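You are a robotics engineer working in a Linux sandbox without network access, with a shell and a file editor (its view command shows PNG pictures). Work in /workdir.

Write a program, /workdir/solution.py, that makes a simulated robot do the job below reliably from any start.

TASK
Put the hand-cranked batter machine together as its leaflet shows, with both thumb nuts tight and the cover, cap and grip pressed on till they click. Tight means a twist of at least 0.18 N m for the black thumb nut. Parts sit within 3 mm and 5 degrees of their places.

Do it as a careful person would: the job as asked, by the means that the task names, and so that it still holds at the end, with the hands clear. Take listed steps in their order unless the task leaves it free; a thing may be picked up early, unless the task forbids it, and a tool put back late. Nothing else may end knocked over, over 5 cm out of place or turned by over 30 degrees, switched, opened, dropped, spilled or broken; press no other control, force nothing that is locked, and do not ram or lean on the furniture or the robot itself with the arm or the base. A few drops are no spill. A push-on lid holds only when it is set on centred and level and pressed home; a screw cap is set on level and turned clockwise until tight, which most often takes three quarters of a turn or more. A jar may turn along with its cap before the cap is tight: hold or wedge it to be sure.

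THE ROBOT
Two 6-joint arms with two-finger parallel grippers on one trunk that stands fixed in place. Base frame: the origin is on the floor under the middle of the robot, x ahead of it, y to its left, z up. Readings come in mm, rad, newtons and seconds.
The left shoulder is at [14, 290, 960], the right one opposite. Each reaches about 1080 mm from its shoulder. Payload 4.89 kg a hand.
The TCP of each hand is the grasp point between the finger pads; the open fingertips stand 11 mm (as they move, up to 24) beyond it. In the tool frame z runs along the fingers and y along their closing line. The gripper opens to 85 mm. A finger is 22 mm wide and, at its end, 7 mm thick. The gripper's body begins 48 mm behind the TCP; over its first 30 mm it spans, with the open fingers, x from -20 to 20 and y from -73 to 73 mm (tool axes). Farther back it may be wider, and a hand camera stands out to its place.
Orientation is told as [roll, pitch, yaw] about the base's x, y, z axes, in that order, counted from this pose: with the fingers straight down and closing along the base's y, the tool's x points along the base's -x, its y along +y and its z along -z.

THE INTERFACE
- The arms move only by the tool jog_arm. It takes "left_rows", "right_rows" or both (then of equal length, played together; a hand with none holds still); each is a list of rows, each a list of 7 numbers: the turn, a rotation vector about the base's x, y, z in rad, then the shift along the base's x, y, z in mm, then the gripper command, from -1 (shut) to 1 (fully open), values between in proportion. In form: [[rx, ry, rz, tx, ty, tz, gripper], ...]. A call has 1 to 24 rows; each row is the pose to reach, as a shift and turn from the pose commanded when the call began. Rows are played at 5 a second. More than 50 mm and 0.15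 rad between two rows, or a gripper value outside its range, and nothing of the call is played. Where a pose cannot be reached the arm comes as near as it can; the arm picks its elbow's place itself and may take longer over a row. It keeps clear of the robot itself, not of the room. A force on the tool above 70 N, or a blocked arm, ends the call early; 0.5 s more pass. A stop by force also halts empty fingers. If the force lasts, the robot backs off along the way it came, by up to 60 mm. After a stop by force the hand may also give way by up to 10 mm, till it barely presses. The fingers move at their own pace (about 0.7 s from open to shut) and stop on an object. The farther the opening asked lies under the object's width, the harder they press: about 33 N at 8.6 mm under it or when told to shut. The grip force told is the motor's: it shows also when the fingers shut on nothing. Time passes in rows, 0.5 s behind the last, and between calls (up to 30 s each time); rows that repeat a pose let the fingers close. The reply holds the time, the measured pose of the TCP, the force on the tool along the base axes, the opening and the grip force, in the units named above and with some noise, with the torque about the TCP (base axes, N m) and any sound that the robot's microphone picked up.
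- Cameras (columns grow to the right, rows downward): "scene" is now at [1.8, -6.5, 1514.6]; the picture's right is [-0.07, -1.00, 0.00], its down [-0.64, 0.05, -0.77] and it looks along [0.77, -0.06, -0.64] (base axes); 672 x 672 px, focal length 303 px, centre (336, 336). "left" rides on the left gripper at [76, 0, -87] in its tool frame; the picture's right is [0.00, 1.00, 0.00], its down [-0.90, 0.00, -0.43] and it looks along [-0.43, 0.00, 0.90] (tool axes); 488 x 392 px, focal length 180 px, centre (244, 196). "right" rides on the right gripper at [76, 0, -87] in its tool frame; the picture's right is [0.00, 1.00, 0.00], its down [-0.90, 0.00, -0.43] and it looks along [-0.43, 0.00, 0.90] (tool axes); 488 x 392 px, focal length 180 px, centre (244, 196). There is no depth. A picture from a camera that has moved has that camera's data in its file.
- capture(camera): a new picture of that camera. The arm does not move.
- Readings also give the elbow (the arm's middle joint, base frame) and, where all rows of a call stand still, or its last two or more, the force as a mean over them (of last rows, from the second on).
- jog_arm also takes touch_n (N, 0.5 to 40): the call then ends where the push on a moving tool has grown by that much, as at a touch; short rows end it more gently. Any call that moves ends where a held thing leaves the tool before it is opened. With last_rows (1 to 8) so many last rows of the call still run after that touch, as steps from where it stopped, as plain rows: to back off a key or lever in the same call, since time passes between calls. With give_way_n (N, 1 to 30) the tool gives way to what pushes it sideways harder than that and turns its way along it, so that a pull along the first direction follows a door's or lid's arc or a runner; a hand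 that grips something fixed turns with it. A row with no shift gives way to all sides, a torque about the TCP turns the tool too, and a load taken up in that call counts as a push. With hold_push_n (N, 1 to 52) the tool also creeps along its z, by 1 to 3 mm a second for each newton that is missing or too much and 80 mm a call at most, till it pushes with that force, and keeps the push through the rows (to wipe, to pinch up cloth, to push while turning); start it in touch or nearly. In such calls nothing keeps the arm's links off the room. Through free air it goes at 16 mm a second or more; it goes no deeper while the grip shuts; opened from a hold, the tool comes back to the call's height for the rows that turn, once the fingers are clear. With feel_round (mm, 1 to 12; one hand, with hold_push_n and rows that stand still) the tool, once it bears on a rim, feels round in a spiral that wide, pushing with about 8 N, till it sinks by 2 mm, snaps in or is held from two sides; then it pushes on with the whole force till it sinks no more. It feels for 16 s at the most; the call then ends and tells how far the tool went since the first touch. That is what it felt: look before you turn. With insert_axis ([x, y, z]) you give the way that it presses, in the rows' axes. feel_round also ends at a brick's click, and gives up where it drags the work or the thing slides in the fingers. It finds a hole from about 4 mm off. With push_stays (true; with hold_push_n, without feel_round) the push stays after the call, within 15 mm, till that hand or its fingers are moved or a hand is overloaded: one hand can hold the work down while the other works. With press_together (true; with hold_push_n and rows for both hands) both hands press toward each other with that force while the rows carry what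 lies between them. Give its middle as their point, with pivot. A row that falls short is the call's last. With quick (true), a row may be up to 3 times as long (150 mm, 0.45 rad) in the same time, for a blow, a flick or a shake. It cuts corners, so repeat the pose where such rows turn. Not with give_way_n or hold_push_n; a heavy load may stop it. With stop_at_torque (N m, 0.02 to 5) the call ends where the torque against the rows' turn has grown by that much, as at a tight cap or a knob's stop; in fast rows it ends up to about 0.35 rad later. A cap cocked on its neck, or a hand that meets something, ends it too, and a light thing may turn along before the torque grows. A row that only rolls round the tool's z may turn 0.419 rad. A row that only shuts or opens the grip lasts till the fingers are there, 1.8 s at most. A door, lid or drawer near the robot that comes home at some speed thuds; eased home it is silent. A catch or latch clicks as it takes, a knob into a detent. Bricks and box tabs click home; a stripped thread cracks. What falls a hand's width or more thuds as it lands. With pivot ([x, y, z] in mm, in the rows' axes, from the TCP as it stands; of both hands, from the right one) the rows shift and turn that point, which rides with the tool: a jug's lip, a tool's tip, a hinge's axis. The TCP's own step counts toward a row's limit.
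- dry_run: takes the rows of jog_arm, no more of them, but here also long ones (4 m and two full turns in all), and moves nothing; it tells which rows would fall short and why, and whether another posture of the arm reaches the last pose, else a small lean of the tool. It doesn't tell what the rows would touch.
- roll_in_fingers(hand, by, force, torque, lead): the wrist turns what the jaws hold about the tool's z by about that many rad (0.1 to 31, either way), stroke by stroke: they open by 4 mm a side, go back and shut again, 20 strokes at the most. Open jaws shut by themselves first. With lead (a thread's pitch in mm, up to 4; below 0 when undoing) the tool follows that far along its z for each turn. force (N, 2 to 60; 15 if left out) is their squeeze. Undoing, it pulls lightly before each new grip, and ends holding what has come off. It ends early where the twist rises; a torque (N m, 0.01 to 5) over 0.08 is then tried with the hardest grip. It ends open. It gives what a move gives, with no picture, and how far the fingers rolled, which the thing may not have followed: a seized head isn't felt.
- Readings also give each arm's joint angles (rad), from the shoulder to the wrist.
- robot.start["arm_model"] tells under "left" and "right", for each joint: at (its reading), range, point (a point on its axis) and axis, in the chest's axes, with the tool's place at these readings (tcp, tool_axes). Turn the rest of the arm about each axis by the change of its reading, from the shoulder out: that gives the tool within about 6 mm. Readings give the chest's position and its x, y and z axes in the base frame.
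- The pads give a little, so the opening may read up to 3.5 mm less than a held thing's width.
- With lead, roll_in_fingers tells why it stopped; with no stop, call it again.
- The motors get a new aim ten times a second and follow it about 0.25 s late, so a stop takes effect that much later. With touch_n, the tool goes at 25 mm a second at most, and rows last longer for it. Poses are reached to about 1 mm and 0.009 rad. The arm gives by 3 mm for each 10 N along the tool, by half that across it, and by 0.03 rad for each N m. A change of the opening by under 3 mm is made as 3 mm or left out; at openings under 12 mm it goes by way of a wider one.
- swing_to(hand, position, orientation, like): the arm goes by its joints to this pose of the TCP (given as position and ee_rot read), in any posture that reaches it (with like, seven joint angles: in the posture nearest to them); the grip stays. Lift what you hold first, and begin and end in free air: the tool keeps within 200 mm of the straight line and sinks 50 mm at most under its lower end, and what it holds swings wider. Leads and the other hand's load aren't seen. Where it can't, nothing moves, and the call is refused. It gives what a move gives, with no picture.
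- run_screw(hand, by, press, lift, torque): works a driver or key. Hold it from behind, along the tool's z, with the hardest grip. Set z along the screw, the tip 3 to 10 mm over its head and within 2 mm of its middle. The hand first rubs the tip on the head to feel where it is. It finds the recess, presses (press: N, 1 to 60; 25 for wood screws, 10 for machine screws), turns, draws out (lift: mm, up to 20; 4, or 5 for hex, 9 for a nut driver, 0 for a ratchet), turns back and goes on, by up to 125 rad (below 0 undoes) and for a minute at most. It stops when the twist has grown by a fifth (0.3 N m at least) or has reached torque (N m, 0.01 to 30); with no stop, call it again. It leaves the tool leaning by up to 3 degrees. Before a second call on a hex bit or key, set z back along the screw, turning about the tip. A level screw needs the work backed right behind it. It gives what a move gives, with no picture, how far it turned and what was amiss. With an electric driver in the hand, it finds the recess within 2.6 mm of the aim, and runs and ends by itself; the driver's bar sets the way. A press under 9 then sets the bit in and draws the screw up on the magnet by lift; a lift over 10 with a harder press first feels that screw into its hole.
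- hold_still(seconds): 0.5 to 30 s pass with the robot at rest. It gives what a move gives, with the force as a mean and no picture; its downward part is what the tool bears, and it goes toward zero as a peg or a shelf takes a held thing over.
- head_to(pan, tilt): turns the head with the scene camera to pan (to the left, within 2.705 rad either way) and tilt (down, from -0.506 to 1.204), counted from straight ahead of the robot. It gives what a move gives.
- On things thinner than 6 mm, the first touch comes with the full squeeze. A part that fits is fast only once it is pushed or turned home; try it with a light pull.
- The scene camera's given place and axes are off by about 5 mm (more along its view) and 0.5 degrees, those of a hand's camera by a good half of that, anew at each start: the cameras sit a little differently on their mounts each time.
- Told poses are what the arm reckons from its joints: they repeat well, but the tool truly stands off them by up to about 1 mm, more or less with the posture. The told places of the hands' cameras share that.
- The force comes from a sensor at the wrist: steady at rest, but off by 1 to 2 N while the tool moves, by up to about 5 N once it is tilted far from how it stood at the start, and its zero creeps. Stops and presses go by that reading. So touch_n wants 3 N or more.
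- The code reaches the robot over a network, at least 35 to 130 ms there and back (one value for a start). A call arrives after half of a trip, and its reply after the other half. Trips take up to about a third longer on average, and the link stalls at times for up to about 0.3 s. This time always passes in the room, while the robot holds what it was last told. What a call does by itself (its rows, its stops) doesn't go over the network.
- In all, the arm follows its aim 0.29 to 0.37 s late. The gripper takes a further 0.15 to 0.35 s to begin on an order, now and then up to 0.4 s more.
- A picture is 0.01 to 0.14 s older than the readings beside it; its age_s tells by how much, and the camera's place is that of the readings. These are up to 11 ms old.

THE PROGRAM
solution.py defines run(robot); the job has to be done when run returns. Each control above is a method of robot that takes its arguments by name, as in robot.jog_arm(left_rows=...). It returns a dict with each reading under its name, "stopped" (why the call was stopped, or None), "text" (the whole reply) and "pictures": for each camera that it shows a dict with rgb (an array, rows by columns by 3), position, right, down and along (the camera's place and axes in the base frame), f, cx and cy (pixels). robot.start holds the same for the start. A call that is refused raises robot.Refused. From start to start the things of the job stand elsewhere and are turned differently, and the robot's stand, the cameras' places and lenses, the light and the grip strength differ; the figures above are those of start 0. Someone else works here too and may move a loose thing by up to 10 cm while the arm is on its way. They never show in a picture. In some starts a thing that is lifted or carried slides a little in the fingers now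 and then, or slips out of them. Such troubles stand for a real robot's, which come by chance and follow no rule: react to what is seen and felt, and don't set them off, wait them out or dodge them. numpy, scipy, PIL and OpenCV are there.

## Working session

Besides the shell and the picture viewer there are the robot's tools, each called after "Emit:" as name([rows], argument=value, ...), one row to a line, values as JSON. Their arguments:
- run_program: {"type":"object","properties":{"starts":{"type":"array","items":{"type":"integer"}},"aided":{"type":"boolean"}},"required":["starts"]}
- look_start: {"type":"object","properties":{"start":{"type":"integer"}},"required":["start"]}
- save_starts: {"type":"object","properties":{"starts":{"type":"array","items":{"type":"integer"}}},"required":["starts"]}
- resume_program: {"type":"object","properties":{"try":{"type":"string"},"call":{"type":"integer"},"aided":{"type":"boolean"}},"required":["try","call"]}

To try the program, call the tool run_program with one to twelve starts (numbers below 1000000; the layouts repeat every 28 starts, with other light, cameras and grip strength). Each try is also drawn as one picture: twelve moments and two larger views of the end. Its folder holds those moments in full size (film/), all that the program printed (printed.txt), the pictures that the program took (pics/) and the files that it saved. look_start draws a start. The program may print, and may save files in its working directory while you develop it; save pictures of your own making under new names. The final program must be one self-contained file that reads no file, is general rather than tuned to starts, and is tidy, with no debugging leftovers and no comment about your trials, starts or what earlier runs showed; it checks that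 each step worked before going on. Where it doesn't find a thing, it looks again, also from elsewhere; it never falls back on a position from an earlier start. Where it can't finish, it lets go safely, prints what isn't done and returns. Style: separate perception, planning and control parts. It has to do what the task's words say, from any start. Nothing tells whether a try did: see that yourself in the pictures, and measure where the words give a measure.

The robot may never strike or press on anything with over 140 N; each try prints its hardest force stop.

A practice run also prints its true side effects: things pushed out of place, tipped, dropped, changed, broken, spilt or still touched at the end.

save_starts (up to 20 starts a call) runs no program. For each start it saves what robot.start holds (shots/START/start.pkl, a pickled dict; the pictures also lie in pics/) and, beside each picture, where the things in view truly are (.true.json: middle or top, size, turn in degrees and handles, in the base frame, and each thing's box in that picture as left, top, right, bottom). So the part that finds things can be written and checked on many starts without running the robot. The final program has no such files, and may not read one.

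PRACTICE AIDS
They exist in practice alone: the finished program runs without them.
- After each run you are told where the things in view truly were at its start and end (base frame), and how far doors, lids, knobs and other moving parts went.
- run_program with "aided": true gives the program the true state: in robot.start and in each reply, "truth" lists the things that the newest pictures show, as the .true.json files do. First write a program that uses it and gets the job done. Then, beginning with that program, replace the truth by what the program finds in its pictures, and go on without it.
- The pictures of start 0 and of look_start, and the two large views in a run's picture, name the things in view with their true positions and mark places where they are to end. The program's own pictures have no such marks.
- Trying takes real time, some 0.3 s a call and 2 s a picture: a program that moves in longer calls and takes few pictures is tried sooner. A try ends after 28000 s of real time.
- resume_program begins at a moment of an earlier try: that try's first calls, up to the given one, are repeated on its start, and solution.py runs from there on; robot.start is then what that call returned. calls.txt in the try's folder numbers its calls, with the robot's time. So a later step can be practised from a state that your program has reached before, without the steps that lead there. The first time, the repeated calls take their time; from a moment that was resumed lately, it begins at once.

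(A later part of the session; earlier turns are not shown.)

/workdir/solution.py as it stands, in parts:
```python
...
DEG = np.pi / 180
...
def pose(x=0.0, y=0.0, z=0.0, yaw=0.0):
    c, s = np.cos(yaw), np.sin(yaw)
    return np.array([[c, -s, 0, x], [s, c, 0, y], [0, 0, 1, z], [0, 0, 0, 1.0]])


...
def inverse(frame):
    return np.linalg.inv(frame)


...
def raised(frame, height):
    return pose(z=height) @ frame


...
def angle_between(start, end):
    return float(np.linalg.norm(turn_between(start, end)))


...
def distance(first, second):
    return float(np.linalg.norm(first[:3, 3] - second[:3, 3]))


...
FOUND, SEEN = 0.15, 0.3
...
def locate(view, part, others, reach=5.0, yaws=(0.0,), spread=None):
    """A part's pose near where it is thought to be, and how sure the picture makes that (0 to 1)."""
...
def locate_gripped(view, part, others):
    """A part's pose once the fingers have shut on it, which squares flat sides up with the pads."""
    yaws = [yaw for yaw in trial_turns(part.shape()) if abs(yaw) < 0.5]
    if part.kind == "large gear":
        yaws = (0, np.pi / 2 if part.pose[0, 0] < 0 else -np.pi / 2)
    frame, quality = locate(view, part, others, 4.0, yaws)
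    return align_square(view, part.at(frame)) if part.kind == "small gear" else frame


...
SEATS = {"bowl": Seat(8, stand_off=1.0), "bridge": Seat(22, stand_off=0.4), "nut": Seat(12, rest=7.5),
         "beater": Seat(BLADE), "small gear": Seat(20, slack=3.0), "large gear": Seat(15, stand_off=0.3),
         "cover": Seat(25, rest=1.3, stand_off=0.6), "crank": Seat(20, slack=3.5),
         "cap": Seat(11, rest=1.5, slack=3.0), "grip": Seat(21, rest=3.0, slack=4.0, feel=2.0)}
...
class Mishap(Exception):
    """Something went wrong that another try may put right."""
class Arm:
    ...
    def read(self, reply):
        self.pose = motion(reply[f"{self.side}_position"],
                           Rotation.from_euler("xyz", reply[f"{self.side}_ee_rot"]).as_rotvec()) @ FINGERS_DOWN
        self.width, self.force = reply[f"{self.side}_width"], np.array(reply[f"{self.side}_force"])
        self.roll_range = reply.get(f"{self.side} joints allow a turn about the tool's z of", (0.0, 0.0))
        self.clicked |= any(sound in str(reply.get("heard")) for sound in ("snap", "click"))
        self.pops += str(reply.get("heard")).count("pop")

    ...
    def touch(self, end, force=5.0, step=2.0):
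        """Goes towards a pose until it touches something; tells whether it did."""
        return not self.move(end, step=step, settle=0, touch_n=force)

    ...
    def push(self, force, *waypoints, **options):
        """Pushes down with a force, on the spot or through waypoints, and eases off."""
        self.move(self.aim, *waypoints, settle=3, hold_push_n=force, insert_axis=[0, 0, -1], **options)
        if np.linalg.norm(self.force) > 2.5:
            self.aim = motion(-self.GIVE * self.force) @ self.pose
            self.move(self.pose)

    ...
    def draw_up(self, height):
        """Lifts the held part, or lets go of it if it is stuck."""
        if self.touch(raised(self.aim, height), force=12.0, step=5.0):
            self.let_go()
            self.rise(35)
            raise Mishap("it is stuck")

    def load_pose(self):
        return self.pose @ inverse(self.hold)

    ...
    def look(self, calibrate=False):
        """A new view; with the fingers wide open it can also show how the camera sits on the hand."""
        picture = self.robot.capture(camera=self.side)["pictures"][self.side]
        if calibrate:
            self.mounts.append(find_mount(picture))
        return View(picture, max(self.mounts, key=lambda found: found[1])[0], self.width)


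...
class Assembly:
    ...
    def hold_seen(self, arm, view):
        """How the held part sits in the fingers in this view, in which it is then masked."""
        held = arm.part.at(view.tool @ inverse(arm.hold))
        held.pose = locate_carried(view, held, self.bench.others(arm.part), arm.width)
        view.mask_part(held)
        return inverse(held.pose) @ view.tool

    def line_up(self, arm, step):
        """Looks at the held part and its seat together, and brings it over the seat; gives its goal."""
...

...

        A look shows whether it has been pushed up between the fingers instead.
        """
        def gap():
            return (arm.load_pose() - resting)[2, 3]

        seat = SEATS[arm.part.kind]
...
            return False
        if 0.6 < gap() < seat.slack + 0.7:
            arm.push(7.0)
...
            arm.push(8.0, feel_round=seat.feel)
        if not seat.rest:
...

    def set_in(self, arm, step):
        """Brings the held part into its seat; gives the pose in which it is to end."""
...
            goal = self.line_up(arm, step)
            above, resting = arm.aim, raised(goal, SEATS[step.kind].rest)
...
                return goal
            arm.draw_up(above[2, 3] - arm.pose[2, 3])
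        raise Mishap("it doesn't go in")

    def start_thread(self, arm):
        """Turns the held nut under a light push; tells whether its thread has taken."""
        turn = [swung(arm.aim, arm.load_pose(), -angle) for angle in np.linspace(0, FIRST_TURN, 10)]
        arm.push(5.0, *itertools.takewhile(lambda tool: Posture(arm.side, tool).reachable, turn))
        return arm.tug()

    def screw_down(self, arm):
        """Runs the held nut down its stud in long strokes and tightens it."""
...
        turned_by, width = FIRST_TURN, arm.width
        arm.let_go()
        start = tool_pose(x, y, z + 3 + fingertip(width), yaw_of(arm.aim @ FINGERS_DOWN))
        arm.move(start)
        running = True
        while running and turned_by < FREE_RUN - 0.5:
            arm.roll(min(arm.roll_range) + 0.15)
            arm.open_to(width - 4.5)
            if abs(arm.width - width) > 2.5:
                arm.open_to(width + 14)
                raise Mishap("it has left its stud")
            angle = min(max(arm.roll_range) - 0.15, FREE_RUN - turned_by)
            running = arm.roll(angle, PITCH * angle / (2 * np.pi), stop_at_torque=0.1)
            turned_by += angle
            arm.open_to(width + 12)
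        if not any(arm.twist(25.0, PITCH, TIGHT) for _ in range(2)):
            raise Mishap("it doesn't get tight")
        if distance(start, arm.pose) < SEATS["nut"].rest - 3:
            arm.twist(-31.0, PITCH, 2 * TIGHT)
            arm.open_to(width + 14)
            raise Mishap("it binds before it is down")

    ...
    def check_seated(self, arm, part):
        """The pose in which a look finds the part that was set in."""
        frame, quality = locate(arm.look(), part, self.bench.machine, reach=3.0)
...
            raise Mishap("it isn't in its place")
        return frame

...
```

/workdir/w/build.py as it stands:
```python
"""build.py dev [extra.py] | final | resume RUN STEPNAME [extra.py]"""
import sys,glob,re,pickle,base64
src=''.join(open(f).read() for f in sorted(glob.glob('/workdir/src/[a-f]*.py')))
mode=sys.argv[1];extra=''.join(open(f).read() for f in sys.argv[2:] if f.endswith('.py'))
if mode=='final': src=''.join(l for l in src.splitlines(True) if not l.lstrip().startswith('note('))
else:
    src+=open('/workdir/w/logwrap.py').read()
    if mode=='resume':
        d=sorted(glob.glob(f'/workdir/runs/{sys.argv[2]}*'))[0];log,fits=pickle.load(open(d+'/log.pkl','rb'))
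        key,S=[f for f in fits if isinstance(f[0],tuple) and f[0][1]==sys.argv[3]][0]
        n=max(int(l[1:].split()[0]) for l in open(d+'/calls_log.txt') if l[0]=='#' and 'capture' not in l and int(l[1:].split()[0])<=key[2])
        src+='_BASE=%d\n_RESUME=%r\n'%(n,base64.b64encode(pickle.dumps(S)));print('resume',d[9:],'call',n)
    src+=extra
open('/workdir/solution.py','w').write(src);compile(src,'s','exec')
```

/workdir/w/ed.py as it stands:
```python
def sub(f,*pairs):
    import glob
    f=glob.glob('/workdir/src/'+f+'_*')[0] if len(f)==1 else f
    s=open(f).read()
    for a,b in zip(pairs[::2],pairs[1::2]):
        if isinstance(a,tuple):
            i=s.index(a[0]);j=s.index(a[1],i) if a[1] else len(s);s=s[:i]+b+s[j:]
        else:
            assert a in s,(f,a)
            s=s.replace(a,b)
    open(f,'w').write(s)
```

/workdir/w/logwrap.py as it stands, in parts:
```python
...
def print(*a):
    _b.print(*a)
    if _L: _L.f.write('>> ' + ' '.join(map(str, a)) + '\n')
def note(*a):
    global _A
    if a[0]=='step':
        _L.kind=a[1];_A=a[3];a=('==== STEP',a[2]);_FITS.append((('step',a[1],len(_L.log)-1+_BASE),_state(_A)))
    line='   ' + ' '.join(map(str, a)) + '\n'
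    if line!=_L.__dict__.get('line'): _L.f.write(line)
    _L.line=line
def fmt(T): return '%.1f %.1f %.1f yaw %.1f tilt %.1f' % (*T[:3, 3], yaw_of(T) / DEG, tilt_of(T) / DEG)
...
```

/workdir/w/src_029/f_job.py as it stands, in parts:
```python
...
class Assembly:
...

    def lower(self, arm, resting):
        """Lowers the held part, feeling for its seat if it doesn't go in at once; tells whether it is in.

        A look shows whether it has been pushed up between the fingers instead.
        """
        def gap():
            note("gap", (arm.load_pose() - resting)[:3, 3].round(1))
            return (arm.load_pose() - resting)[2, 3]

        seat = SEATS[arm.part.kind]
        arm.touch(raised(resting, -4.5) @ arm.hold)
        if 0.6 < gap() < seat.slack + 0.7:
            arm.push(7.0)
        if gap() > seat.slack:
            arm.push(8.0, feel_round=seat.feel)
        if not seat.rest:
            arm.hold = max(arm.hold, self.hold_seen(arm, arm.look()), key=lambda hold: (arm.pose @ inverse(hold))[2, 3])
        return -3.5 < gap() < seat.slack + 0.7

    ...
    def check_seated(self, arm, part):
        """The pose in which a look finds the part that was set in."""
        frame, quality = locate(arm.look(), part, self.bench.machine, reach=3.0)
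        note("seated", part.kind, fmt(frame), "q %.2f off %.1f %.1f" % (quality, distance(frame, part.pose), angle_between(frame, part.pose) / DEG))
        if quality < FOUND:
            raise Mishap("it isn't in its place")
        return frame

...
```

```bash
cd /workdir && python - <<'EOF'
exec(open('w/ed.py').read())
sub('f',
('    def lower(self, arm, resting):', '    def start_thread'),
'''    def lower(self, arm, resting, doubtful):
        """Lowers the held part, feeling for its seat if it stops short or that is in doubt; tells whether it is in.

        A look shows whether it has been pushed up between the fingers instead.
        """
        def gap():
            note("gap", (arm.load_pose() - resting)[:3, 3].round(1))
            return (arm.load_pose() - resting)[2, 3]

        seat = SEATS[arm.part.kind]
        if not arm.touch(raised(resting, -6) @ arm.hold):
            return False
        if 0.6 < gap() < seat.slack + 0.7:
            arm.push(7.0)
        if doubtful or gap() > seat.slack:
            arm.push(8.0, feel_round=seat.feel)
        if not seat.rest:
            holds = arm.hold, self.hold_seen(arm, arm.look())
            arm.hold = max(holds, key=lambda hold: (arm.pose @ inverse(hold))[2, 3])
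        return -5 < gap() < seat.slack + 0.7

    def set_in(self, arm, step):
        """Brings the held part into its seat; gives the pose in which it is to end."""
        threaded = step.kind == "nut"
        for again in (False, True, True):
            goal = self.line_up(arm, step)
            above, resting = arm.aim, raised(goal, SEATS[step.kind].rest)
            if self.lower(arm, resting, threaded and again) and (not threaded or self.start_thread(arm)):
                return goal
            arm.draw_up(above[2, 3] - arm.pose[2, 3])
        raise Mishap("it doesn't go in")

''',
'''    def screw_down(self, arm):
        """Runs the held nut down its stud in long strokes and tightens it."""
        x, y, z = arm.load_pose()[:3, 3]
''','''    def screw_down(self, arm):
        """Runs the held nut down its stud in long strokes and tightens it."""
        x, y, z = raised(arm.part.pose, SEATS["nut"].rest)[:3, 3]
''',
'''        if quality < FOUND:
            raise Mishap("it isn't in its place")''',
'''        if quality < FOUND or distance(frame, part.pose) > 7 or angle_between(frame, part.pose) > 6 * DEG:
            raise Mishap("it isn't in its place")''')
EOF
python w/build.py final && wc solution.py && awk 'length>120{print FILENAME": "FNR": "length}' solution.py; python -m pyflakes solution.py 2>&1 | head; python -m pycodestyle --max-line-length=120 solution.py 2>&1 | head; grep -n "note(\|open(\|pickle\|truth\|print(" solution.py
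python - <<'EOF'
import ast,re
s=open('/workdir/solution.py').read()
t=ast.parse(s)
names=set()
for n in ast.walk(t):
    if isinstance(n,(ast.FunctionDef,ast.ClassDef)): names.add(n.name)
    if isinstance(n,ast.Name) and isinstance(n.ctx,ast.Store): names.add(n.id)
    if isinstance(n,ast.Attribute) and isinstance(n.ctx,ast.Store): names.add(n.attr)
    if isinstance(n,ast.arg): names.add(n.arg)
print([n for n in names if len(re.findall(r'\b'+n+r'\b',s))<2])
# unused locals/args
for f in ast.walk(t):
    if isinstance(f,ast.FunctionDef):
        st={n.id for n in ast.walk(f) if isinstance(n,ast.Name) and isinstance(n.ctx,ast.Store)}|{a.arg for a in f.args.args}
        ld={n.id for n in ast.walk(f) if isinstance(n,ast.Name) and isinstance(n.ctx,ast.Load)}
        u=st-ld-{'_'}
        if u: print(f.name,u)
EOF
grep -n -B3 "^# =====" solution.py | head -70
```

```text
 1657 10006 82896 solution.py
python3.13: No module named pyflakes
python3.13: No module named pycodestyle
1627:                print(f"{step.name}: {mishap}")
1655:            print(f"Stopped: {reason}")
1657:    print("Not done: " + ", ".join(left) if left else "The batter machine is together.")
['run']
locate_gripped {'quality'}
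spheres {'self'}
start_thread {'self'}
screw_down {'self'}
press_home {'self'}
12-from scipy import ndimage
13-from scipy.spatial.transform import Rotation
14-
15:# ======================================================================================
16-# Geometry: poses, and the shapes of the parts and of the hand
17:# ======================================================================================
--
273-    return [palm] + [(half, corners * [side, 1]) for half, corners in finger for side in (1, -1)]
274-
275-
276:# ======================================================================================
277-# Perception: pictures, the hand cameras' mounts, and shapes fitted to the edges seen
278:# ======================================================================================
--
581-    return frame(error), float(np.mean((np.abs(misses(error)) < 0.8) & (weights > 0.15)))
582-
583-
584:# ======================================================================================
585-# Perception: finding the things on the table and keeping track of them
586:# ======================================================================================
--
909-        return [each for each in self.parts if part in (each, each.base)]
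910-
911-
912:# ======================================================================================
913-# Planning: the steps, the grasps, and the ways over the things on the table
914:# ======================================================================================
--
1190-    return detour if plan_grasp(others, tools, part, detour or goals) else terrain.free_poses(shape, part.pose)
1191-
1192-
1193:# ======================================================================================
1194-# Control: one arm's moves
1195:# ======================================================================================
--
1326-        return View(picture, max(self.mounts, key=lambda found: found[1])[0], self.width)
1327-
1328-
1329:# ======================================================================================
1330-# The job
1331:# ======================================================================================
```

```bash
cd /workdir && python - <<'EOF'
exec(open('w/ed.py').read())
sub('c','''    frame, quality = locate(view, part, others, 4.0, yaws)
    note("gripped", part.kind, fmt(frame), "q %.2f" % quality,''','''    frame, _ = locate(view, part, others, 4.0, yaws)
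    note("gripped", part.kind, fmt(frame), "q %.2f" % _,''')
EOF
python w/build.py final && python -c "import solution; print(solution.run)" && rm -rf w/src_030 && cp -r src w/src_030 && md5sum solution.py
```

```text
<function run at 0x7f15c1b053a0>
dd3ca2a0ad291827251f73e22dbcd14a  solution.py
```

Emit:
run_program(starts=[198,218,219,220,223,200,201,202,203,204,205,206])

```text
start 198: the program ran to its end; ended at 751 s after 340 calls; force stops 0; side effects: none; picture: runs/030_start198/film.png
truly, at the start (base frame, mm): batter machine stand middle [800.0, -39.0, 813.0], turned -85.0 degrees; enamel batter bowl middle [728.0, 260.0, 786.0], turned -88.0 degrees; gear bridge middle [909.0, 251.0, 762.0], turned -103.0 degrees; paddle beater middle [901.0, -312.0, 809.0], turned -97.0 degrees; small gear middle [668.0, -221.0, 746.0], turned -90.0 degrees; paddle beater middle [892.0, -393.0, 809.0], turned -97.0 degrees; small gear middle [739.0, -236.0, 746.0], turned -96.0 degrees; large gear middle [638.0, -296.0, 764.0], turned -74.0 degrees; crank arm middle [635.0, 121.0, 755.0], turned -110.0 degrees; black thumb nut middle [619.0, 9.0, 748.0], turned -114.0 degrees; black thumb nut middle [676.0, -71.0, 748.0], turned -81.0 degrees; gear cover middle [729.0, -376.0, 754.0], turned -86.0 degrees; red hub cap middle [696.0, -147.0, 747.0], turned -100.0 degrees; wooden crank grip middle [642.0, -154.0, 758.0], turned -114.0 degrees
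truly, at the end (base frame, mm): batter machine stand middle [800.0, -39.0, 813.0], turned -85.0 degrees; enamel batter bowl middle [799.0, -39.0, 802.0], turned -155.0 degrees; gear bridge middle [800.0, -39.0, 874.0], turned -84.0 degrees; paddle beater middle [796.0, 2.0, 839.0], turned -84.0 degrees; small gear middle [804.0, -79.0, 883.0], turned -84.0 degrees; paddle beater middle [804.0, -79.0, 839.0], turned -84.0 degrees; small gear middle [796.0, 2.0, 883.0], turned 96.0 degrees; large gear middle [800.0, -39.0, 899.0], turned -85.0 degrees; crank arm middle [802.0, -66.0, 918.0], turned -86.0 degrees; black thumb nut middle [810.0, -143.0, 882.0], turned -122.0 degrees; black thumb nut middle [790.0, 64.0, 882.0], turned -106.0 degrees; gear cover middle [800.0, -39.0, 888.0], turned -84.0 degrees; red hub cap middle [800.0, -40.0, 922.0], turned -94.0 degrees; wooden crank grip middle [804.0, -95.0, 930.0], turned -107.0 degrees
The batter machine is together.

start 218: the program ran to its end; ended at 774 s after 347 calls; force stops 0; side effects: none; picture: runs/030_start218/film.png
truly, at the start (base frame, mm): batter machine stand middle [784.0, -32.0, 813.0], turned -106.0 degrees; enamel batter bowl middle [678.0, 212.0, 786.0], turned -86.0 degrees; gear bridge middle [854.0, 269.0, 762.0], turned -88.0 degrees; paddle beater middle [902.0, -357.0, 809.0], turned -104.0 degrees; small gear middle [649.0, -240.0, 746.0], turned -111.0 degrees; paddle beater middle [883.0, -436.0, 809.0], turned -104.0 degrees; small gear middle [749.0, -230.0, 746.0], turned -101.0 degrees; large gear middle [672.0, -319.0, 764.0], turned -82.0 degrees; crank arm middle [650.0, 72.0, 755.0], turned -83.0 degrees; black thumb nut middle [653.0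, -3.0, 748.0], turned -94.0 degrees; black thumb nut middle [621.0, -77.0, 748.0], turned -96.0 degrees; gear cover middle [769.0, -339.0, 754.0], turned -88.0 degrees; red hub cap middle [835.0, -227.0, 747.0], turned -114.0 degrees; wooden crank grip middle [653.0, -152.0, 758.0], turned -116.0 degrees; beater holder middle [893.0, -397.0, 792.0], turned -104.0 degrees
truly, at the end (base frame, mm): batter machine stand middle [784.0, -32.0, 813.0], turned -106.0 degrees; enamel batter bowl middle [784.0, -31.0, 802.0], turned -70.0 degrees; gear bridge middle [784.0, -32.0, 874.0], turned -105.0 degrees; paddle beater middle [795.0, 8.0, 839.0], turned -105.0 degrees; small gear middle [774.0, -71.0, 883.0], turned -105.0 degrees; paddle beater middle [774.0, -70.0, 839.0], turned -105.0 degrees; small gear middle [795.0, 8.0, 883.0], turned 75.0 degrees; large gear middle [784.0, -32.0, 899.0], turned -106.0 degrees; crank arm middle [777.0, -58.0, 918.0], turned -106.0 degrees; black thumb nut middle [812.0, 68.0, 882.0], turned -80.0 degrees; black thumb nut middle [756.0, -132.0, 882.0], turned -99.0 degrees; gear cover middle [784.0, -32.0, 888.0], turned -105.0 degrees; red hub cap middle [784.0, -33.0, 922.0], turned -159.0 degrees; wooden crank grip middle [769.0, -86.0, 930.0], turned -131.0 degrees; beater holder middle [893.0, -397.0, 792.0], turned -104.0 degrees
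The batter machine is together.

start 219: the program ran to its end; ended at 750 s after 339 calls; force stops 0; side effects: none; picture: runs/030_start219/film.png
truly, at the start (base frame, mm): batter machine stand middle [818.0, -52.0, 813.0], turned -97.0 degrees; enamel batter bowl middle [692.0, 268.0, 786.0], turned -79.0 degrees; gear bridge middle [888.0, 231.0, 762.0], turned -87.0 degrees; paddle beater middle [930.0, -347.0, 809.0], turned -70.0 degrees; small gear middle [628.0, -216.0, 746.0], turned -109.0 degrees; paddle beater middle [957.0, -423.0, 809.0], turned -70.0 degrees; small gear middle [761.0, -214.0, 746.0], turned -86.0 degrees; large gear middle [659.0, -308.0, 764.0], turned -96.0 degrees; crank arm middle [620.0, 88.0, 755.0], turned -75.0 degrees; black thumb nut middle [633.0, 0.0, 748.0], turned -113.0 degrees; black thumb nut middle [667.0, -73.0, 748.0], turned -111.0 degrees; gear cover middle [764.0, -335.0, 754.0], turned -108.0 degrees; red hub cap middle [678.0, -236.0, 747.0], turned -68.0 degrees; wooden crank grip middle [617.0, -54.0, 758.0], turned -78.0 degrees; samovar urn middle [786.0, -695.0, 796.0], turned -90.0 degrees; vent ring middle [670.0, -770.0, 752.0], turned -90.0 degrees
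truly, at the end (base frame, mm): batter machine stand middle [818.0, -52.0, 813.0], turned -97.0 degrees; enamel batter bowl middle [819.0, -51.0, 802.0], turned -55.0 degrees; gear bridge middle [819.0, -52.0, 874.0], turned -96.0 degrees; paddle beater middle [824.0, -11.0, 839.0], turned -97.0 degrees; small gear middle [815.0, -92.0, 883.0], turned -95.0 degrees; small gear middle [823.0, -11.0, 883.0], turned 84.0 degrees; large gear middle [818.0, -52.0, 899.0], turned -97.0 degrees; crank arm middle [815.0, -79.0, 918.0], turned -98.0 degrees; black thumb nut middle [830.0, 51.0, 882.0], turned 151.0 degrees; black thumb nut middle [806.0, -155.0, 882.0], turned -101.0 degrees; gear cover middle [819.0, -52.0, 888.0], turned -96.0 degrees; red hub cap middle [818.0, -53.0, 922.0], turned -106.0 degrees; wooden crank grip middle [811.0, -107.0, 930.0], turned -69.0 degrees
The batter machine is together.

start 220: the program ran to its end; ended at 871 s after 366 calls; force stops 0; side effects: none; picture: runs/030_start220/film.png
truly, at the start (base frame, mm): batter machine stand middle [774.0, -55.0, 813.0], turned -90.0 degrees; enamel batter bowl middle [735.0, 278.0, 786.0], turned -66.0 degrees; gear bridge middle [921.0, 231.0, 762.0], turned -101.0 degrees; paddle beater middle [893.0, -333.0, 809.0], turned -92.0 degrees; small gear middle [647.0, -200.0, 746.0], turned -110.0 degrees; paddle beater middle [890.0, -414.0, 809.0], turned -92.0 degrees; small gear middle [855.0, -237.0, 746.0], turned -60.0 degrees; large gear middle [654.0, -307.0, 764.0], turned -89.0 degrees; crank arm middle [669.0, 72.0, 755.0], turned -87.0 degrees; black thumb nut middle [610.0, 47.0, 748.0], turned -101.0 degrees; black thumb nut middle [638.0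, -48.0, 748.0], turned -79.0 degrees; gear cover middle [761.0, -349.0, 754.0], turned -97.0 degrees; red hub cap middle [938.0, -181.0, 747.0], turned -128.0 degrees; wooden crank grip middle [618.0, -117.0, 758.0], turned -82.0 degrees; beater holder middle [892.0, -373.0, 792.0], turned -92.0 degrees
truly, at the end (base frame, mm): batter machine stand middle [774.0, -55.0, 813.0], turned -90.0 degrees; enamel batter bowl middle [774.0, -56.0, 802.0], turned -126.0 degrees; gear bridge middle [775.0, -55.0, 874.0], turned -90.0 degrees; paddle beater middle [775.0, -15.0, 839.0], turned -90.0 degrees; small gear middle [775.0, -15.0, 883.0], turned 90.0 degrees; paddle beater middle [775.0, -95.0, 839.0], turned -90.0 degrees; small gear middle [775.0, -96.0, 883.0], turned -90.0 degrees; large gear middle [775.0, -56.0, 899.0], turned -90.0 degrees; crank arm middle [774.0, -83.0, 918.0], turned -91.0 degrees; black thumb nut middle [775.0, 49.0, 882.0], turned -102.0 degrees; black thumb nut middle [774.0, -159.0, 882.0], turned -103.0 degrees; gear cover middle [775.0, -55.0, 888.0], turned -90.0 degrees; red hub cap middle [775.0, -57.0, 922.0], turned -129.0 degrees; wooden crank grip middle [774.0, -112.0, 930.0], turned -83.0 degrees; beater holder middle [892.0, -373.0, 792.0], turned -92.0 degrees
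right thumb nut: it isn't where it was
The batter machine is together.

start 223: the program ran to its end; ended at 741 s after 340 calls; force stops 0; side effects: none; picture: runs/030_start223/film.png
truly, at the start (base frame, mm): batter machine stand middle [822.0, -41.0, 813.0], turned -74.0 degrees; enamel batter bowl middle [731.0, 268.0, 786.0], turned -82.0 degrees; gear bridge middle [932.0, 240.0, 762.0], turned -84.0 degrees; paddle beater middle [980.0, -291.0, 809.0], turned -95.0 degrees; small gear middle [653.0, -264.0, 746.0], turned -99.0 degrees; paddle beater middle [972.0, -372.0, 809.0], turned -95.0 degrees; small gear middle [689.0, -198.0, 746.0], turned -117.0 degrees; large gear middle [685.0, -347.0, 764.0], turned -75.0 degrees; crank arm middle [690.0, 66.0, 755.0], turned -94.0 degrees; black thumb nut middle [620.0, 64.0, 748.0], turned -86.0 degrees; black thumb nut middle [650.0, -60.0, 748.0], turned -72.0 degrees; gear cover middle [798.0, -344.0, 754.0], turned -102.0 degrees; red hub cap middle [795.0, -239.0, 747.0], turned -74.0 degrees; wooden crank grip middle [636.0, -187.0, 758.0], turned -109.0 degrees; drying rest middle [932.0, 240.0, 746.0], turned -84.0 degrees
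truly, at the end (base frame, mm): batter machine stand middle [822.0, -41.0, 813.0], turned -74.0 degrees; enamel batter bowl middle [823.0, -42.0, 802.0], turned -152.0 degrees; gear bridge middle [822.0, -41.0, 874.0], turned -74.0 degrees; paddle beater middle [811.0, -3.0, 839.0], turned -73.0 degrees; small gear middle [834.0, -81.0, 883.0], turned -74.0 degrees; paddle beater middle [834.0, -80.0, 839.0], turned -74.0 degrees; small gear middle [811.0, -3.0, 883.0], turned 106.0 degrees; large gear middle [822.0, -42.0, 899.0], turned -73.0 degrees; crank arm middle [829.0, -67.0, 918.0], turned -73.0 degrees; black thumb nut middle [793.0, 59.0, 882.0], turned -54.0 degrees; black thumb nut middle [851.0, -141.0, 882.0], turned -70.0 degrees; gear cover middle [822.0, -41.0, 888.0], turned -74.0 degrees; red hub cap middle [822.0, -42.0, 922.0], turned -148.0 degrees; wooden crank grip middle [838.0, -95.0, 930.0], turned -108.0 degrees
The batter machine is together.

start 200: the program ran to its end; ended at 870 s after 400 calls; force stops 0; side effects: none; picture: runs/030_start200/film.png
truly, at the start (base frame, mm): batter machine stand middle [772.0, -30.0, 813.0], turned -77.0 degrees; enamel batter bowl middle [706.0, 231.0, 786.0], turned -74.0 degrees; gear bridge middle [875.0, 263.0, 762.0], turned -90.0 degrees; paddle beater middle [976.0, -289.0, 809.0], turned -88.0 degrees; small gear middle [640.0, -183.0, 746.0], turned -69.0 degrees; paddle beater middle [978.0, -370.0, 809.0], turned -88.0 degrees; small gear middle [700.0, -230.0, 746.0], turned -77.0 degrees; large gear middle [674.0, -339.0, 764.0], turned -107.0 degrees; crank arm middle [619.0, 74.0, 755.0], turned -79.0 degrees; black thumb nut middle [651.0, -6.0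, 748.0], turned -92.0 degrees; black thumb nut middle [634.0, -66.0, 748.0], turned -77.0 degrees; gear cover middle [833.0, -305.0, 754.0], turned -93.0 degrees; wooden crank grip middle [638.0, -116.0, 758.0], turned -82.0 degrees; samovar urn middle [786.0, -695.0, 796.0], turned -90.0 degrees; vent ring middle [670.0, -770.0, 752.0], turned -90.0 degrees; beater holder middle [977.0, -330.0, 792.0], turned -88.0 degrees
truly, at the end (base frame, mm): batter machine stand middle [772.0, -30.0, 813.0], turned -77.0 degrees; enamel batter bowl middle [773.0, -30.0, 802.0], turned -93.0 degrees; gear bridge middle [773.0, -30.0, 874.0], turned -77.0 degrees; paddle beater middle [764.0, 9.0, 839.0], turned -77.0 degrees; small gear middle [764.0, 9.0, 883.0], turned 103.0 degrees; paddle beater middle [783.0, -70.0, 839.0], turned -77.0 degrees; small gear middle [783.0, -70.0, 883.0], turned -77.0 degrees; large gear middle [773.0, -31.0, 899.0], turned -77.0 degrees; crank arm middle [779.0, -57.0, 918.0], turned -77.0 degrees; black thumb nut middle [749.0, 71.0, 882.0], turned -97.0 degrees; black thumb nut middle [796.0, -131.0, 882.0], turned -141.0 degrees; gear cover middle [773.0, -30.0, 888.0], turned -77.0 degrees; red hub cap middle [773.0, -31.0, 922.0], turned -59.0 degrees; wooden crank grip middle [785.0, -85.0, 930.0], turned -85.0 degrees
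Not done: pressing home a part that sprang off

start 201: the program ran to its end; ended at 829 s after 345 calls; force stops 0; side effects: none; picture: runs/030_start201/film.png
truly, at the start (base frame, mm): batter machine stand middle [765.0, -35.0, 813.0], turned -81.0 degrees; enamel batter bowl middle [690.0, 238.0, 786.0], turned -93.0 degrees; gear bridge middle [903.0, 259.0, 762.0], turned -107.0 degrees; paddle beater middle [944.0, -342.0, 809.0], turned -84.0 degrees; small gear middle [635.0, -203.0, 746.0], turned -93.0 degrees; paddle beater middle [953.0, -423.0, 809.0], turned -84.0 degrees; small gear middle [696.0, -208.0, 746.0], turned -80.0 degrees; large gear middle [641.0, -295.0, 764.0], turned -69.0 degrees; crank arm middle [650.0, 87.0, 755.0], turned -89.0 degrees; black thumb nut middle [638.0, 9.0, 748.0], turned -94.0 degrees; black thumb nut middle [628.0, -60.0, 748.0], turned -88.0 degrees; gear cover middle [773.0, -319.0, 754.0], turned -62.0 degrees; red hub cap middle [922.0, -187.0, 747.0], turned -85.0 degrees; wooden crank grip middle [641.0, -156.0, 758.0], turned -86.0 degrees; drying rest middle [903.0, 259.0, 746.0], turned -107.0 degrees
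truly, at the end (base frame, mm): batter machine stand middle [764.0, -35.0, 813.0], turned -81.0 degrees; enamel batter bowl middle [765.0, -35.0, 802.0], turned -115.0 degrees; gear bridge middle [765.0, -36.0, 874.0], turned -81.0 degrees; paddle beater middle [759.0, 5.0, 839.0], turned -81.0 degrees; small gear middle [771.0, -77.0, 883.0], turned -80.0 degrees; paddle beater middle [771.0, -76.0, 839.0], turned -81.0 degrees; small gear middle [758.0, 5.0, 883.0], turned 100.0 degrees; large gear middle [765.0, -36.0, 899.0], turned -80.0 degrees; crank arm middle [769.0, -62.0, 918.0], turned -81.0 degrees; black thumb nut middle [747.0, 68.0, 882.0], turned -61.0 degrees; black thumb nut middle [782.0, -137.0, 882.0], turned -109.0 degrees; gear cover middle [765.0, -36.0, 888.0], turned -81.0 degrees; red hub cap middle [765.0, -36.0, 922.0], turned -60.0 degrees; wooden crank grip middle [773.0, -91.0, 930.0], turned -106.0 degrees
The batter machine is together.

start 202: the program ran to its end; ended at 756 s after 341 calls; force stops 0; side effects: none; picture: runs/030_start202/film.png
truly, at the start (base frame, mm): batter machine stand middle [763.0, -2.0, 813.0], turned -90.0 degrees; enamel batter bowl middle [709.0, 260.0, 786.0], turned -78.0 degrees; gear bridge middle [900.0, 213.0, 762.0], turned -92.0 degrees; paddle beater middle [881.0, -335.0, 809.0], turned -95.0 degrees; small gear middle [630.0, -199.0, 746.0], turned -82.0 degrees; paddle beater middle [875.0, -416.0, 809.0], turned -95.0 degrees; small gear middle [787.0, -164.0, 746.0], turned -89.0 degrees; large gear middle [685.0, -329.0, 764.0], turned -84.0 degrees; crank arm middle [613.0, 106.0, 755.0], turned -102.0 degrees; black thumb nut middle [654.0, -1.0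, 748.0], turned -103.0 degrees; black thumb nut middle [653.0, -56.0, 748.0], turned -101.0 degrees; gear cover middle [898.0, -207.0, 754.0], turned -77.0 degrees; red hub cap middle [699.0, -242.0, 747.0], turned -122.0 degrees; wooden crank grip middle [605.0, -53.0, 758.0], turned -94.0 degrees; beater holder middle [878.0, -376.0, 792.0], turned -95.0 degrees; drying rest middle [900.0, 213.0, 746.0], turned -92.0 degrees
truly, at the end (base frame, mm): batter machine stand middle [763.0, -2.0, 813.0], turned -90.0 degrees; enamel batter bowl middle [763.0, -2.0, 802.0], turned -109.0 degrees; gear bridge middle [764.0, -2.0, 874.0], turned -90.0 degrees; paddle beater middle [764.0, 39.0, 839.0], turned -89.0 degrees; small gear middle [765.0, -42.0, 883.0], turned -90.0 degrees; paddle beater middle [765.0, -42.0, 839.0], turned -90.0 degrees; small gear middle [764.0, 39.0, 883.0], turned 89.0 degrees; large gear middle [764.0, -2.0, 899.0], turned -89.0 degrees; crank arm middle [764.0, -29.0, 918.0], turned -90.0 degrees; black thumb nut middle [763.0, 102.0, 882.0], turned -114.0 degrees; black thumb nut middle [764.0, -106.0, 882.0], turned -114.0 degrees; gear cover middle [764.0, -2.0, 888.0], turned -89.0 degrees; red hub cap middle [764.0, -3.0, 922.0], turned -31.0 degrees; wooden crank grip middle [764.0, -58.0, 930.0], turned -93.0 degrees; beater holder middle [878.0, -375.0, 792.0], turned -95.0 degrees
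The batter machine is together.

start 203: the program ran to its end; ended at 831 s after 364 calls; force stops 0; side effects: none; picture: runs/030_start203/film.png
truly, at the start (base frame, mm): batter machine stand middle [806.0, -52.0, 813.0], turned -92.0 degrees; enamel batter bowl middle [680.0, 216.0, 786.0], turned -88.0 degrees; gear bridge middle [877.0, 276.0, 762.0], turned -86.0 degrees; paddle beater middle [919.0, -241.0, 809.0], turned -103.0 degrees; small gear middle [665.0, -203.0, 746.0], turned -106.0 degrees; paddle beater middle [901.0, -321.0, 809.0], turned -103.0 degrees; small gear middle [721.0, -228.0, 746.0], turned -88.0 degrees; large gear middle [675.0, -348.0, 764.0], turned -100.0 degrees; crank arm middle [701.0, 24.0, 755.0], turned -95.0 degrees; black thumb nut middle [690.0, -117.0, 748.0], turned -93.0 degrees; black thumb nut middle [622.0, -6.0, 748.0], turned -91.0 degrees; gear cover middle [765.0, -331.0, 754.0], turned -88.0 degrees; red hub cap middle [812.0, -238.0, 747.0], turned -118.0 degrees; wooden crank grip middle [627.0, -122.0, 758.0], turned -76.0 degrees
truly, at the end (base frame, mm): batter machine stand middle [806.0, -52.0, 813.0], turned -92.0 degrees; enamel batter bowl middle [807.0, -51.0, 802.0], turned -58.0 degrees; gear bridge middle [807.0, -52.0, 874.0], turned -92.0 degrees; paddle beater middle [809.0, -11.0, 839.0], turned -92.0 degrees; small gear middle [806.0, -92.0, 883.0], turned -92.0 degrees; paddle beater middle [805.0, -92.0, 839.0], turned -92.0 degrees; small gear middle [809.0, -10.0, 883.0], turned 88.0 degrees; large gear middle [807.0, -53.0, 899.0], turned -92.0 degrees; crank arm middle [805.0, -79.0, 918.0], turned -92.0 degrees; black thumb nut middle [802.0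, -155.0, 882.0], turned -124.0 degrees; black thumb nut middle [810.0, 52.0, 882.0], turned 162.0 degrees; gear cover middle [807.0, -52.0, 888.0], turned -92.0 degrees; red hub cap middle [807.0, -53.0, 922.0], turned -72.0 degrees; wooden crank grip middle [804.0, -108.0, 930.0], turned -93.0 degrees
cap: the fingers didn't close on it as they should
The batter machine is together.

start 204: the program ran to its end; ended at 802 s after 353 calls; force stops 0; side effects: none; picture: runs/030_start204/film.png
truly, at the start (base frame, mm): batter machine stand middle [805.0, -35.0, 813.0], turned -100.0 degrees; enamel batter bowl middle [685.0, 239.0, 786.0], turned -82.0 degrees; gear bridge middle [910.0, 274.0, 762.0], turned -95.0 degrees; paddle beater middle [944.0, -313.0, 809.0], turned -70.0 degrees; small gear middle [631.0, -216.0, 746.0], turned -62.0 degrees; paddle beater middle [972.0, -389.0, 809.0], turned -70.0 degrees; small gear middle [705.0, -225.0, 746.0], turned -73.0 degrees; large gear middle [636.0, -297.0, 764.0], turned -70.0 degrees; crank arm middle [620.0, 76.0, 755.0], turned -89.0 degrees; black thumb nut middle [672.0, -4.0, 748.0], turned -74.0 degrees; black thumb nut middle [652.0, -53.0, 748.0], turned -101.0 degrees; gear cover middle [775.0, -358.0, 754.0], turned -100.0 degrees; red hub cap middle [851.0, -248.0, 747.0], turned -108.0 degrees; wooden crank grip middle [636.0, -161.0, 758.0], turned -112.0 degrees; drying rest middle [910.0, 274.0, 746.0], turned -95.0 degrees
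truly, at the end (base frame, mm): batter machine stand middle [805.0, -35.0, 813.0], turned -100.0 degrees; enamel batter bowl middle [805.0, -34.0, 802.0], turned -59.0 degrees; gear bridge middle [806.0, -35.0, 874.0], turned -100.0 degrees; paddle beater middle [813.0, 6.0, 839.0], turned -100.0 degrees; small gear middle [800.0, -74.0, 883.0], turned -100.0 degrees; paddle beater middle [799.0, -74.0, 839.0], turned -100.0 degrees; small gear middle [813.0, 6.0, 883.0], turned 80.0 degrees; large gear middle [806.0, -35.0, 899.0], turned -100.0 degrees; crank arm middle [801.0, -61.0, 918.0], turned -100.0 degrees; black thumb nut middle [823.0, 67.0, 882.0], turned -121.0 degrees; black thumb nut middle [787.0, -137.0, 882.0], turned -141.0 degrees; gear cover middle [806.0, -35.0, 888.0], turned -100.0 degrees; red hub cap middle [806.0, -35.0, 922.0], turned -132.0 degrees; wooden crank grip middle [796.0, -89.0, 930.0], turned -108.0 degrees
The batter machine is together.

start 205: the program ran to its end; ended at 830 s after 371 calls; force stops 0; side effects: none; picture: runs/030_start205/film.png
truly, at the start (base frame, mm): batter machine stand middle [791.0, -33.0, 813.0], turned -81.0 degrees; enamel batter bowl middle [715.0, 231.0, 786.0], turned -89.0 degrees; gear bridge middle [880.0, 265.0, 762.0], turned -94.0 degrees; paddle beater middle [902.0, -335.0, 809.0], turned -62.0 degrees; small gear middle [680.0, -239.0, 746.0], turned -70.0 degrees; paddle beater middle [940.0, -407.0, 809.0], turned -62.0 degrees; small gear middle [757.0, -202.0, 746.0], turned -82.0 degrees; large gear middle [652.0, -332.0, 764.0], turned -115.0 degrees; crank arm middle [667.0, 76.0, 755.0], turned -101.0 degrees; black thumb nut middle [649.0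, -12.0, 748.0], turned -88.0 degrees; black thumb nut middle [660.0, -65.0, 748.0], turned -72.0 degrees; gear cover middle [757.0, -352.0, 754.0], turned -78.0 degrees; red hub cap middle [805.0, -233.0, 747.0], turned -127.0 degrees; wooden crank grip middle [654.0, -120.0, 758.0], turned -91.0 degrees; samovar urn middle [786.0, -695.0, 796.0], turned -90.0 degrees
truly, at the end (base frame, mm): batter machine stand middle [791.0, -33.0, 813.0], turned -81.0 degrees; enamel batter bowl middle [791.0, -33.0, 802.0], turned -155.0 degrees; gear bridge middle [791.0, -33.0, 874.0], turned -81.0 degrees; paddle beater middle [786.0, 7.0, 839.0], turned -81.0 degrees; small gear middle [798.0, -73.0, 883.0], turned -81.0 degrees; paddle beater middle [798.0, -73.0, 839.0], turned -81.0 degrees; small gear middle [786.0, 7.0, 883.0], turned 98.0 degrees; large gear middle [791.0, -34.0, 899.0], turned -82.0 degrees; crank arm middle [795.0, -60.0, 918.0], turned -82.0 degrees; black thumb nut middle [775.0, 70.0, 882.0], turned -65.0 degrees; black thumb nut middle [806.0, -136.0, 882.0], turned -122.0 degrees; gear cover middle [791.0, -33.0, 888.0], turned -81.0 degrees; red hub cap middle [791.0, -34.0, 922.0], turned -74.0 degrees; wooden crank grip middle [799.0, -88.0, 930.0], turned -97.0 degrees
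right small gear: it slipped out of the fingers
The batter machine is together.

start 206: the program ran to its end; ended at 783 s after 344 calls; force stops 0; side effects: none; picture: runs/030_start206/film.png
truly, at the start (base frame, mm): batter machine stand middle [823.0, -25.0, 813.0], turned -95.0 degrees; enamel batter bowl middle [740.0, 216.0, 786.0], turned -84.0 degrees; gear bridge middle [905.0, 260.0, 762.0], turned -88.0 degrees; paddle beater middle [956.0, -325.0, 809.0], turned -73.0 degrees; small gear middle [704.0, -100.0, 746.0], turned -103.0 degrees; paddle beater middle [980.0, -403.0, 809.0], turned -73.0 degrees; small gear middle [659.0, -233.0, 746.0], turned -97.0 degrees; large gear middle [648.0, -319.0, 764.0], turned -109.0 degrees; crank arm middle [703.0, 68.0, 755.0], turned -69.0 degrees; black thumb nut middle [700.0, -33.0, 748.0], turned -70.0 degrees; black thumb nut middle [613.0, 7.0, 748.0], turned -77.0 degrees; gear cover middle [798.0, -344.0, 754.0], turned -75.0 degrees; red hub cap middle [868.0, -204.0, 747.0], turned -78.0 degrees; wooden crank grip middle [653.0, -77.0, 758.0], turned -84.0 degrees; beater holder middle [968.0, -364.0, 792.0], turned -73.0 degrees
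truly, at the end (base frame, mm): batter machine stand middle [823.0, -25.0, 813.0], turned -95.0 degrees; enamel batter bowl middle [823.0, -25.0, 802.0], turned -55.0 degrees; gear bridge middle [824.0, -25.0, 874.0], turned -95.0 degrees; paddle beater middle [828.0, 15.0, 839.0], turned -96.0 degrees; small gear middle [829.0, 15.0, 883.0], turned 84.0 degrees; paddle beater middle [821.0, -66.0, 839.0], turned -95.0 degrees; small gear middle [821.0, -66.0, 883.0], turned -95.0 degrees; large gear middle [824.0, -26.0, 899.0], turned -96.0 degrees; crank arm middle [821.0, -52.0, 918.0], turned -96.0 degrees; black thumb nut middle [833.0, 79.0, 882.0], turned -106.0 degrees; black thumb nut middle [813.0, -128.0, 882.0], turned -81.0 degrees; gear cover middle [824.0, -25.0, 888.0], turned -95.0 degrees; red hub cap middle [824.0, -26.0, 922.0], turned -39.0 degrees; wooden crank grip middle [818.0, -81.0, 930.0], turned -90.0 degrees
The batter machine is together.
```

```bash
cd /workdir && ls runs/030_start200 runs/030_start200/film; ls runs/030_start200/pics | wc -l; tail -130 runs/030_start200/calls.txt | cut -c1-170; grep -l -i "pop" runs/0*/calls_log.txt
```

```text
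runs/030_start200:
calls.txt
film
film.png
pics
printed.txt
solution.py

runs/030_start200/film:
00_0s.png
01_50s.png
02_75s.png
03_110s.png
04_146s.png
05_185s.png
06_266s.png
07_331s.png
08_438s.png
09_574s.png
10_710s.png
11_870s.png
142
271 658.8 s jog_arm
272 660.3 s jog_arm
273 660.4 s capture
274 663.3 s jog_arm
275 664.9 s jog_arm
276 667.2 s jog_arm
277 667.3 s capture
278 668.3 s jog_arm
279 670.6 s jog_arm
280 672.1 s jog_arm
281 672.2 s capture
282 673.6 s jog_arm
283 679.0 s jog_arm
284 679.1 s capture
285 681.3 s jog_arm
286 682.4 s jog_arm
287 687.2 s jog_arm
288 688.7 s jog_arm
289 689.9 s jog_arm
290 690.0 s capture
291 692.5 s jog_arm
292 694.1 s jog_arm
293 694.2 s capture
294 700.1 s jog_arm
295 701.4 s jog_arm
296 705.1 s jog_arm
297 705.2 s capture
298 706.4 s jog_arm
299 708.5 s jog_arm
300 710.0 s jog_arm
301 710.1 s capture
302 711.5 s jog_arm
303 717.0 s jog_arm
304 717.1 s capture
305 718.5 s jog_arm
306 719.6 s jog_arm
307 723.5 s jog_arm
308 724.8 s jog_arm
309 726.4 s jog_arm
310 727.7 s jog_arm
311 729.2 s jog_arm
312 730.6 s jog_arm
313 732.9 s jog_arm
314 734.4 s jog_arm
315 735.5 s jog_arm
316 737.1 s jog_arm
317 738.2 s jog_arm
318 739.5 s jog_arm
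319 741.1 s jog_arm
320 741.2 s capture
321 746.1 s jog_arm
322 747.0 s jog_arm
323 749.3 s jog_arm
324 749.4 s capture
325 750.4 s jog_arm
326 752.8 s jog_arm
327 754.3 s jog_arm
328 754.4 s capture
329 755.8 s jog_arm
330 761.1 s jog_arm
331 761.2 s capture
332 764.4 s jog_arm
333 765.5 s jog_arm
334 769.9 s jog_arm
335 771.0 s jog_arm
336 772.4 s jog_arm
337 773.9 s jog_arm
338 775.0 s jog_arm
339 776.5 s jog_arm
340 777.7 s jog_arm
341 779.8 s jog_arm
342 781.3 s jog_arm
343 782.4 s jog_arm
344 783.9 s jog_arm
345 785.1 s jog_arm
346 786.4 s jog_arm
347 788.1 s jog_arm
348 788.2 s capture
349 792.8 s jog_arm
350 793.9 s jog_arm
351 795.2 s jog_arm
352 796.7 s jog_arm
353 798.9 s jog_arm
354 800.4 s jog_arm
355 801.5 s jog_arm
356 803.0 s jog_arm
357 804.2 s jog_arm
358 806.3 s jog_arm
359 807.5 s jog_arm
360 809.0 s jog_arm
361 810.1 s jog_arm
362 811.7 s jog_arm
363 812.8 s jog_arm
364 813.8 s jog_arm
365 815.3 s jog_arm
366 817.5 s jog_arm
367 818.6 s jog_arm
368 820.6 s jog_arm
369 822.3 s jog_arm
370 824.4 s jog_arm
371 825.9 s jog_arm
372 827.1 s jog_arm
373 828.6 s jog_arm
374 829.7 s jog_arm
375 831.3 s jog_arm
376 832.4 s jog_arm
377 833.9 s jog_arm
378 835.0 s jog_arm
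379 836.6 s jog_arm
380 837.7 s jog_arm
381 839.0 s jog_arm
382 840.6 s jog_arm
383 842.9 s jog_arm
384 844.0 s jog_arm
385 845.7 s jog_arm
386 847.1 s jog_arm
387 849.2 s jog_arm
388 850.8 s jog_arm
389 851.9 s jog_arm
390 853.5 s jog_arm
391 854.6 s jog_arm
392 856.1 s jog_arm
393 857.2 s jog_arm
394 858.8 s jog_arm
395 859.9 s jog_arm
396 861.4 s jog_arm
397 862.5 s jog_arm
398 863.9 s jog_arm
399 865.4 s jog_arm
400 869.5 s jog_arm
runs/020_start16/calls_log.txt
runs/025_start45/calls_log.txt
```

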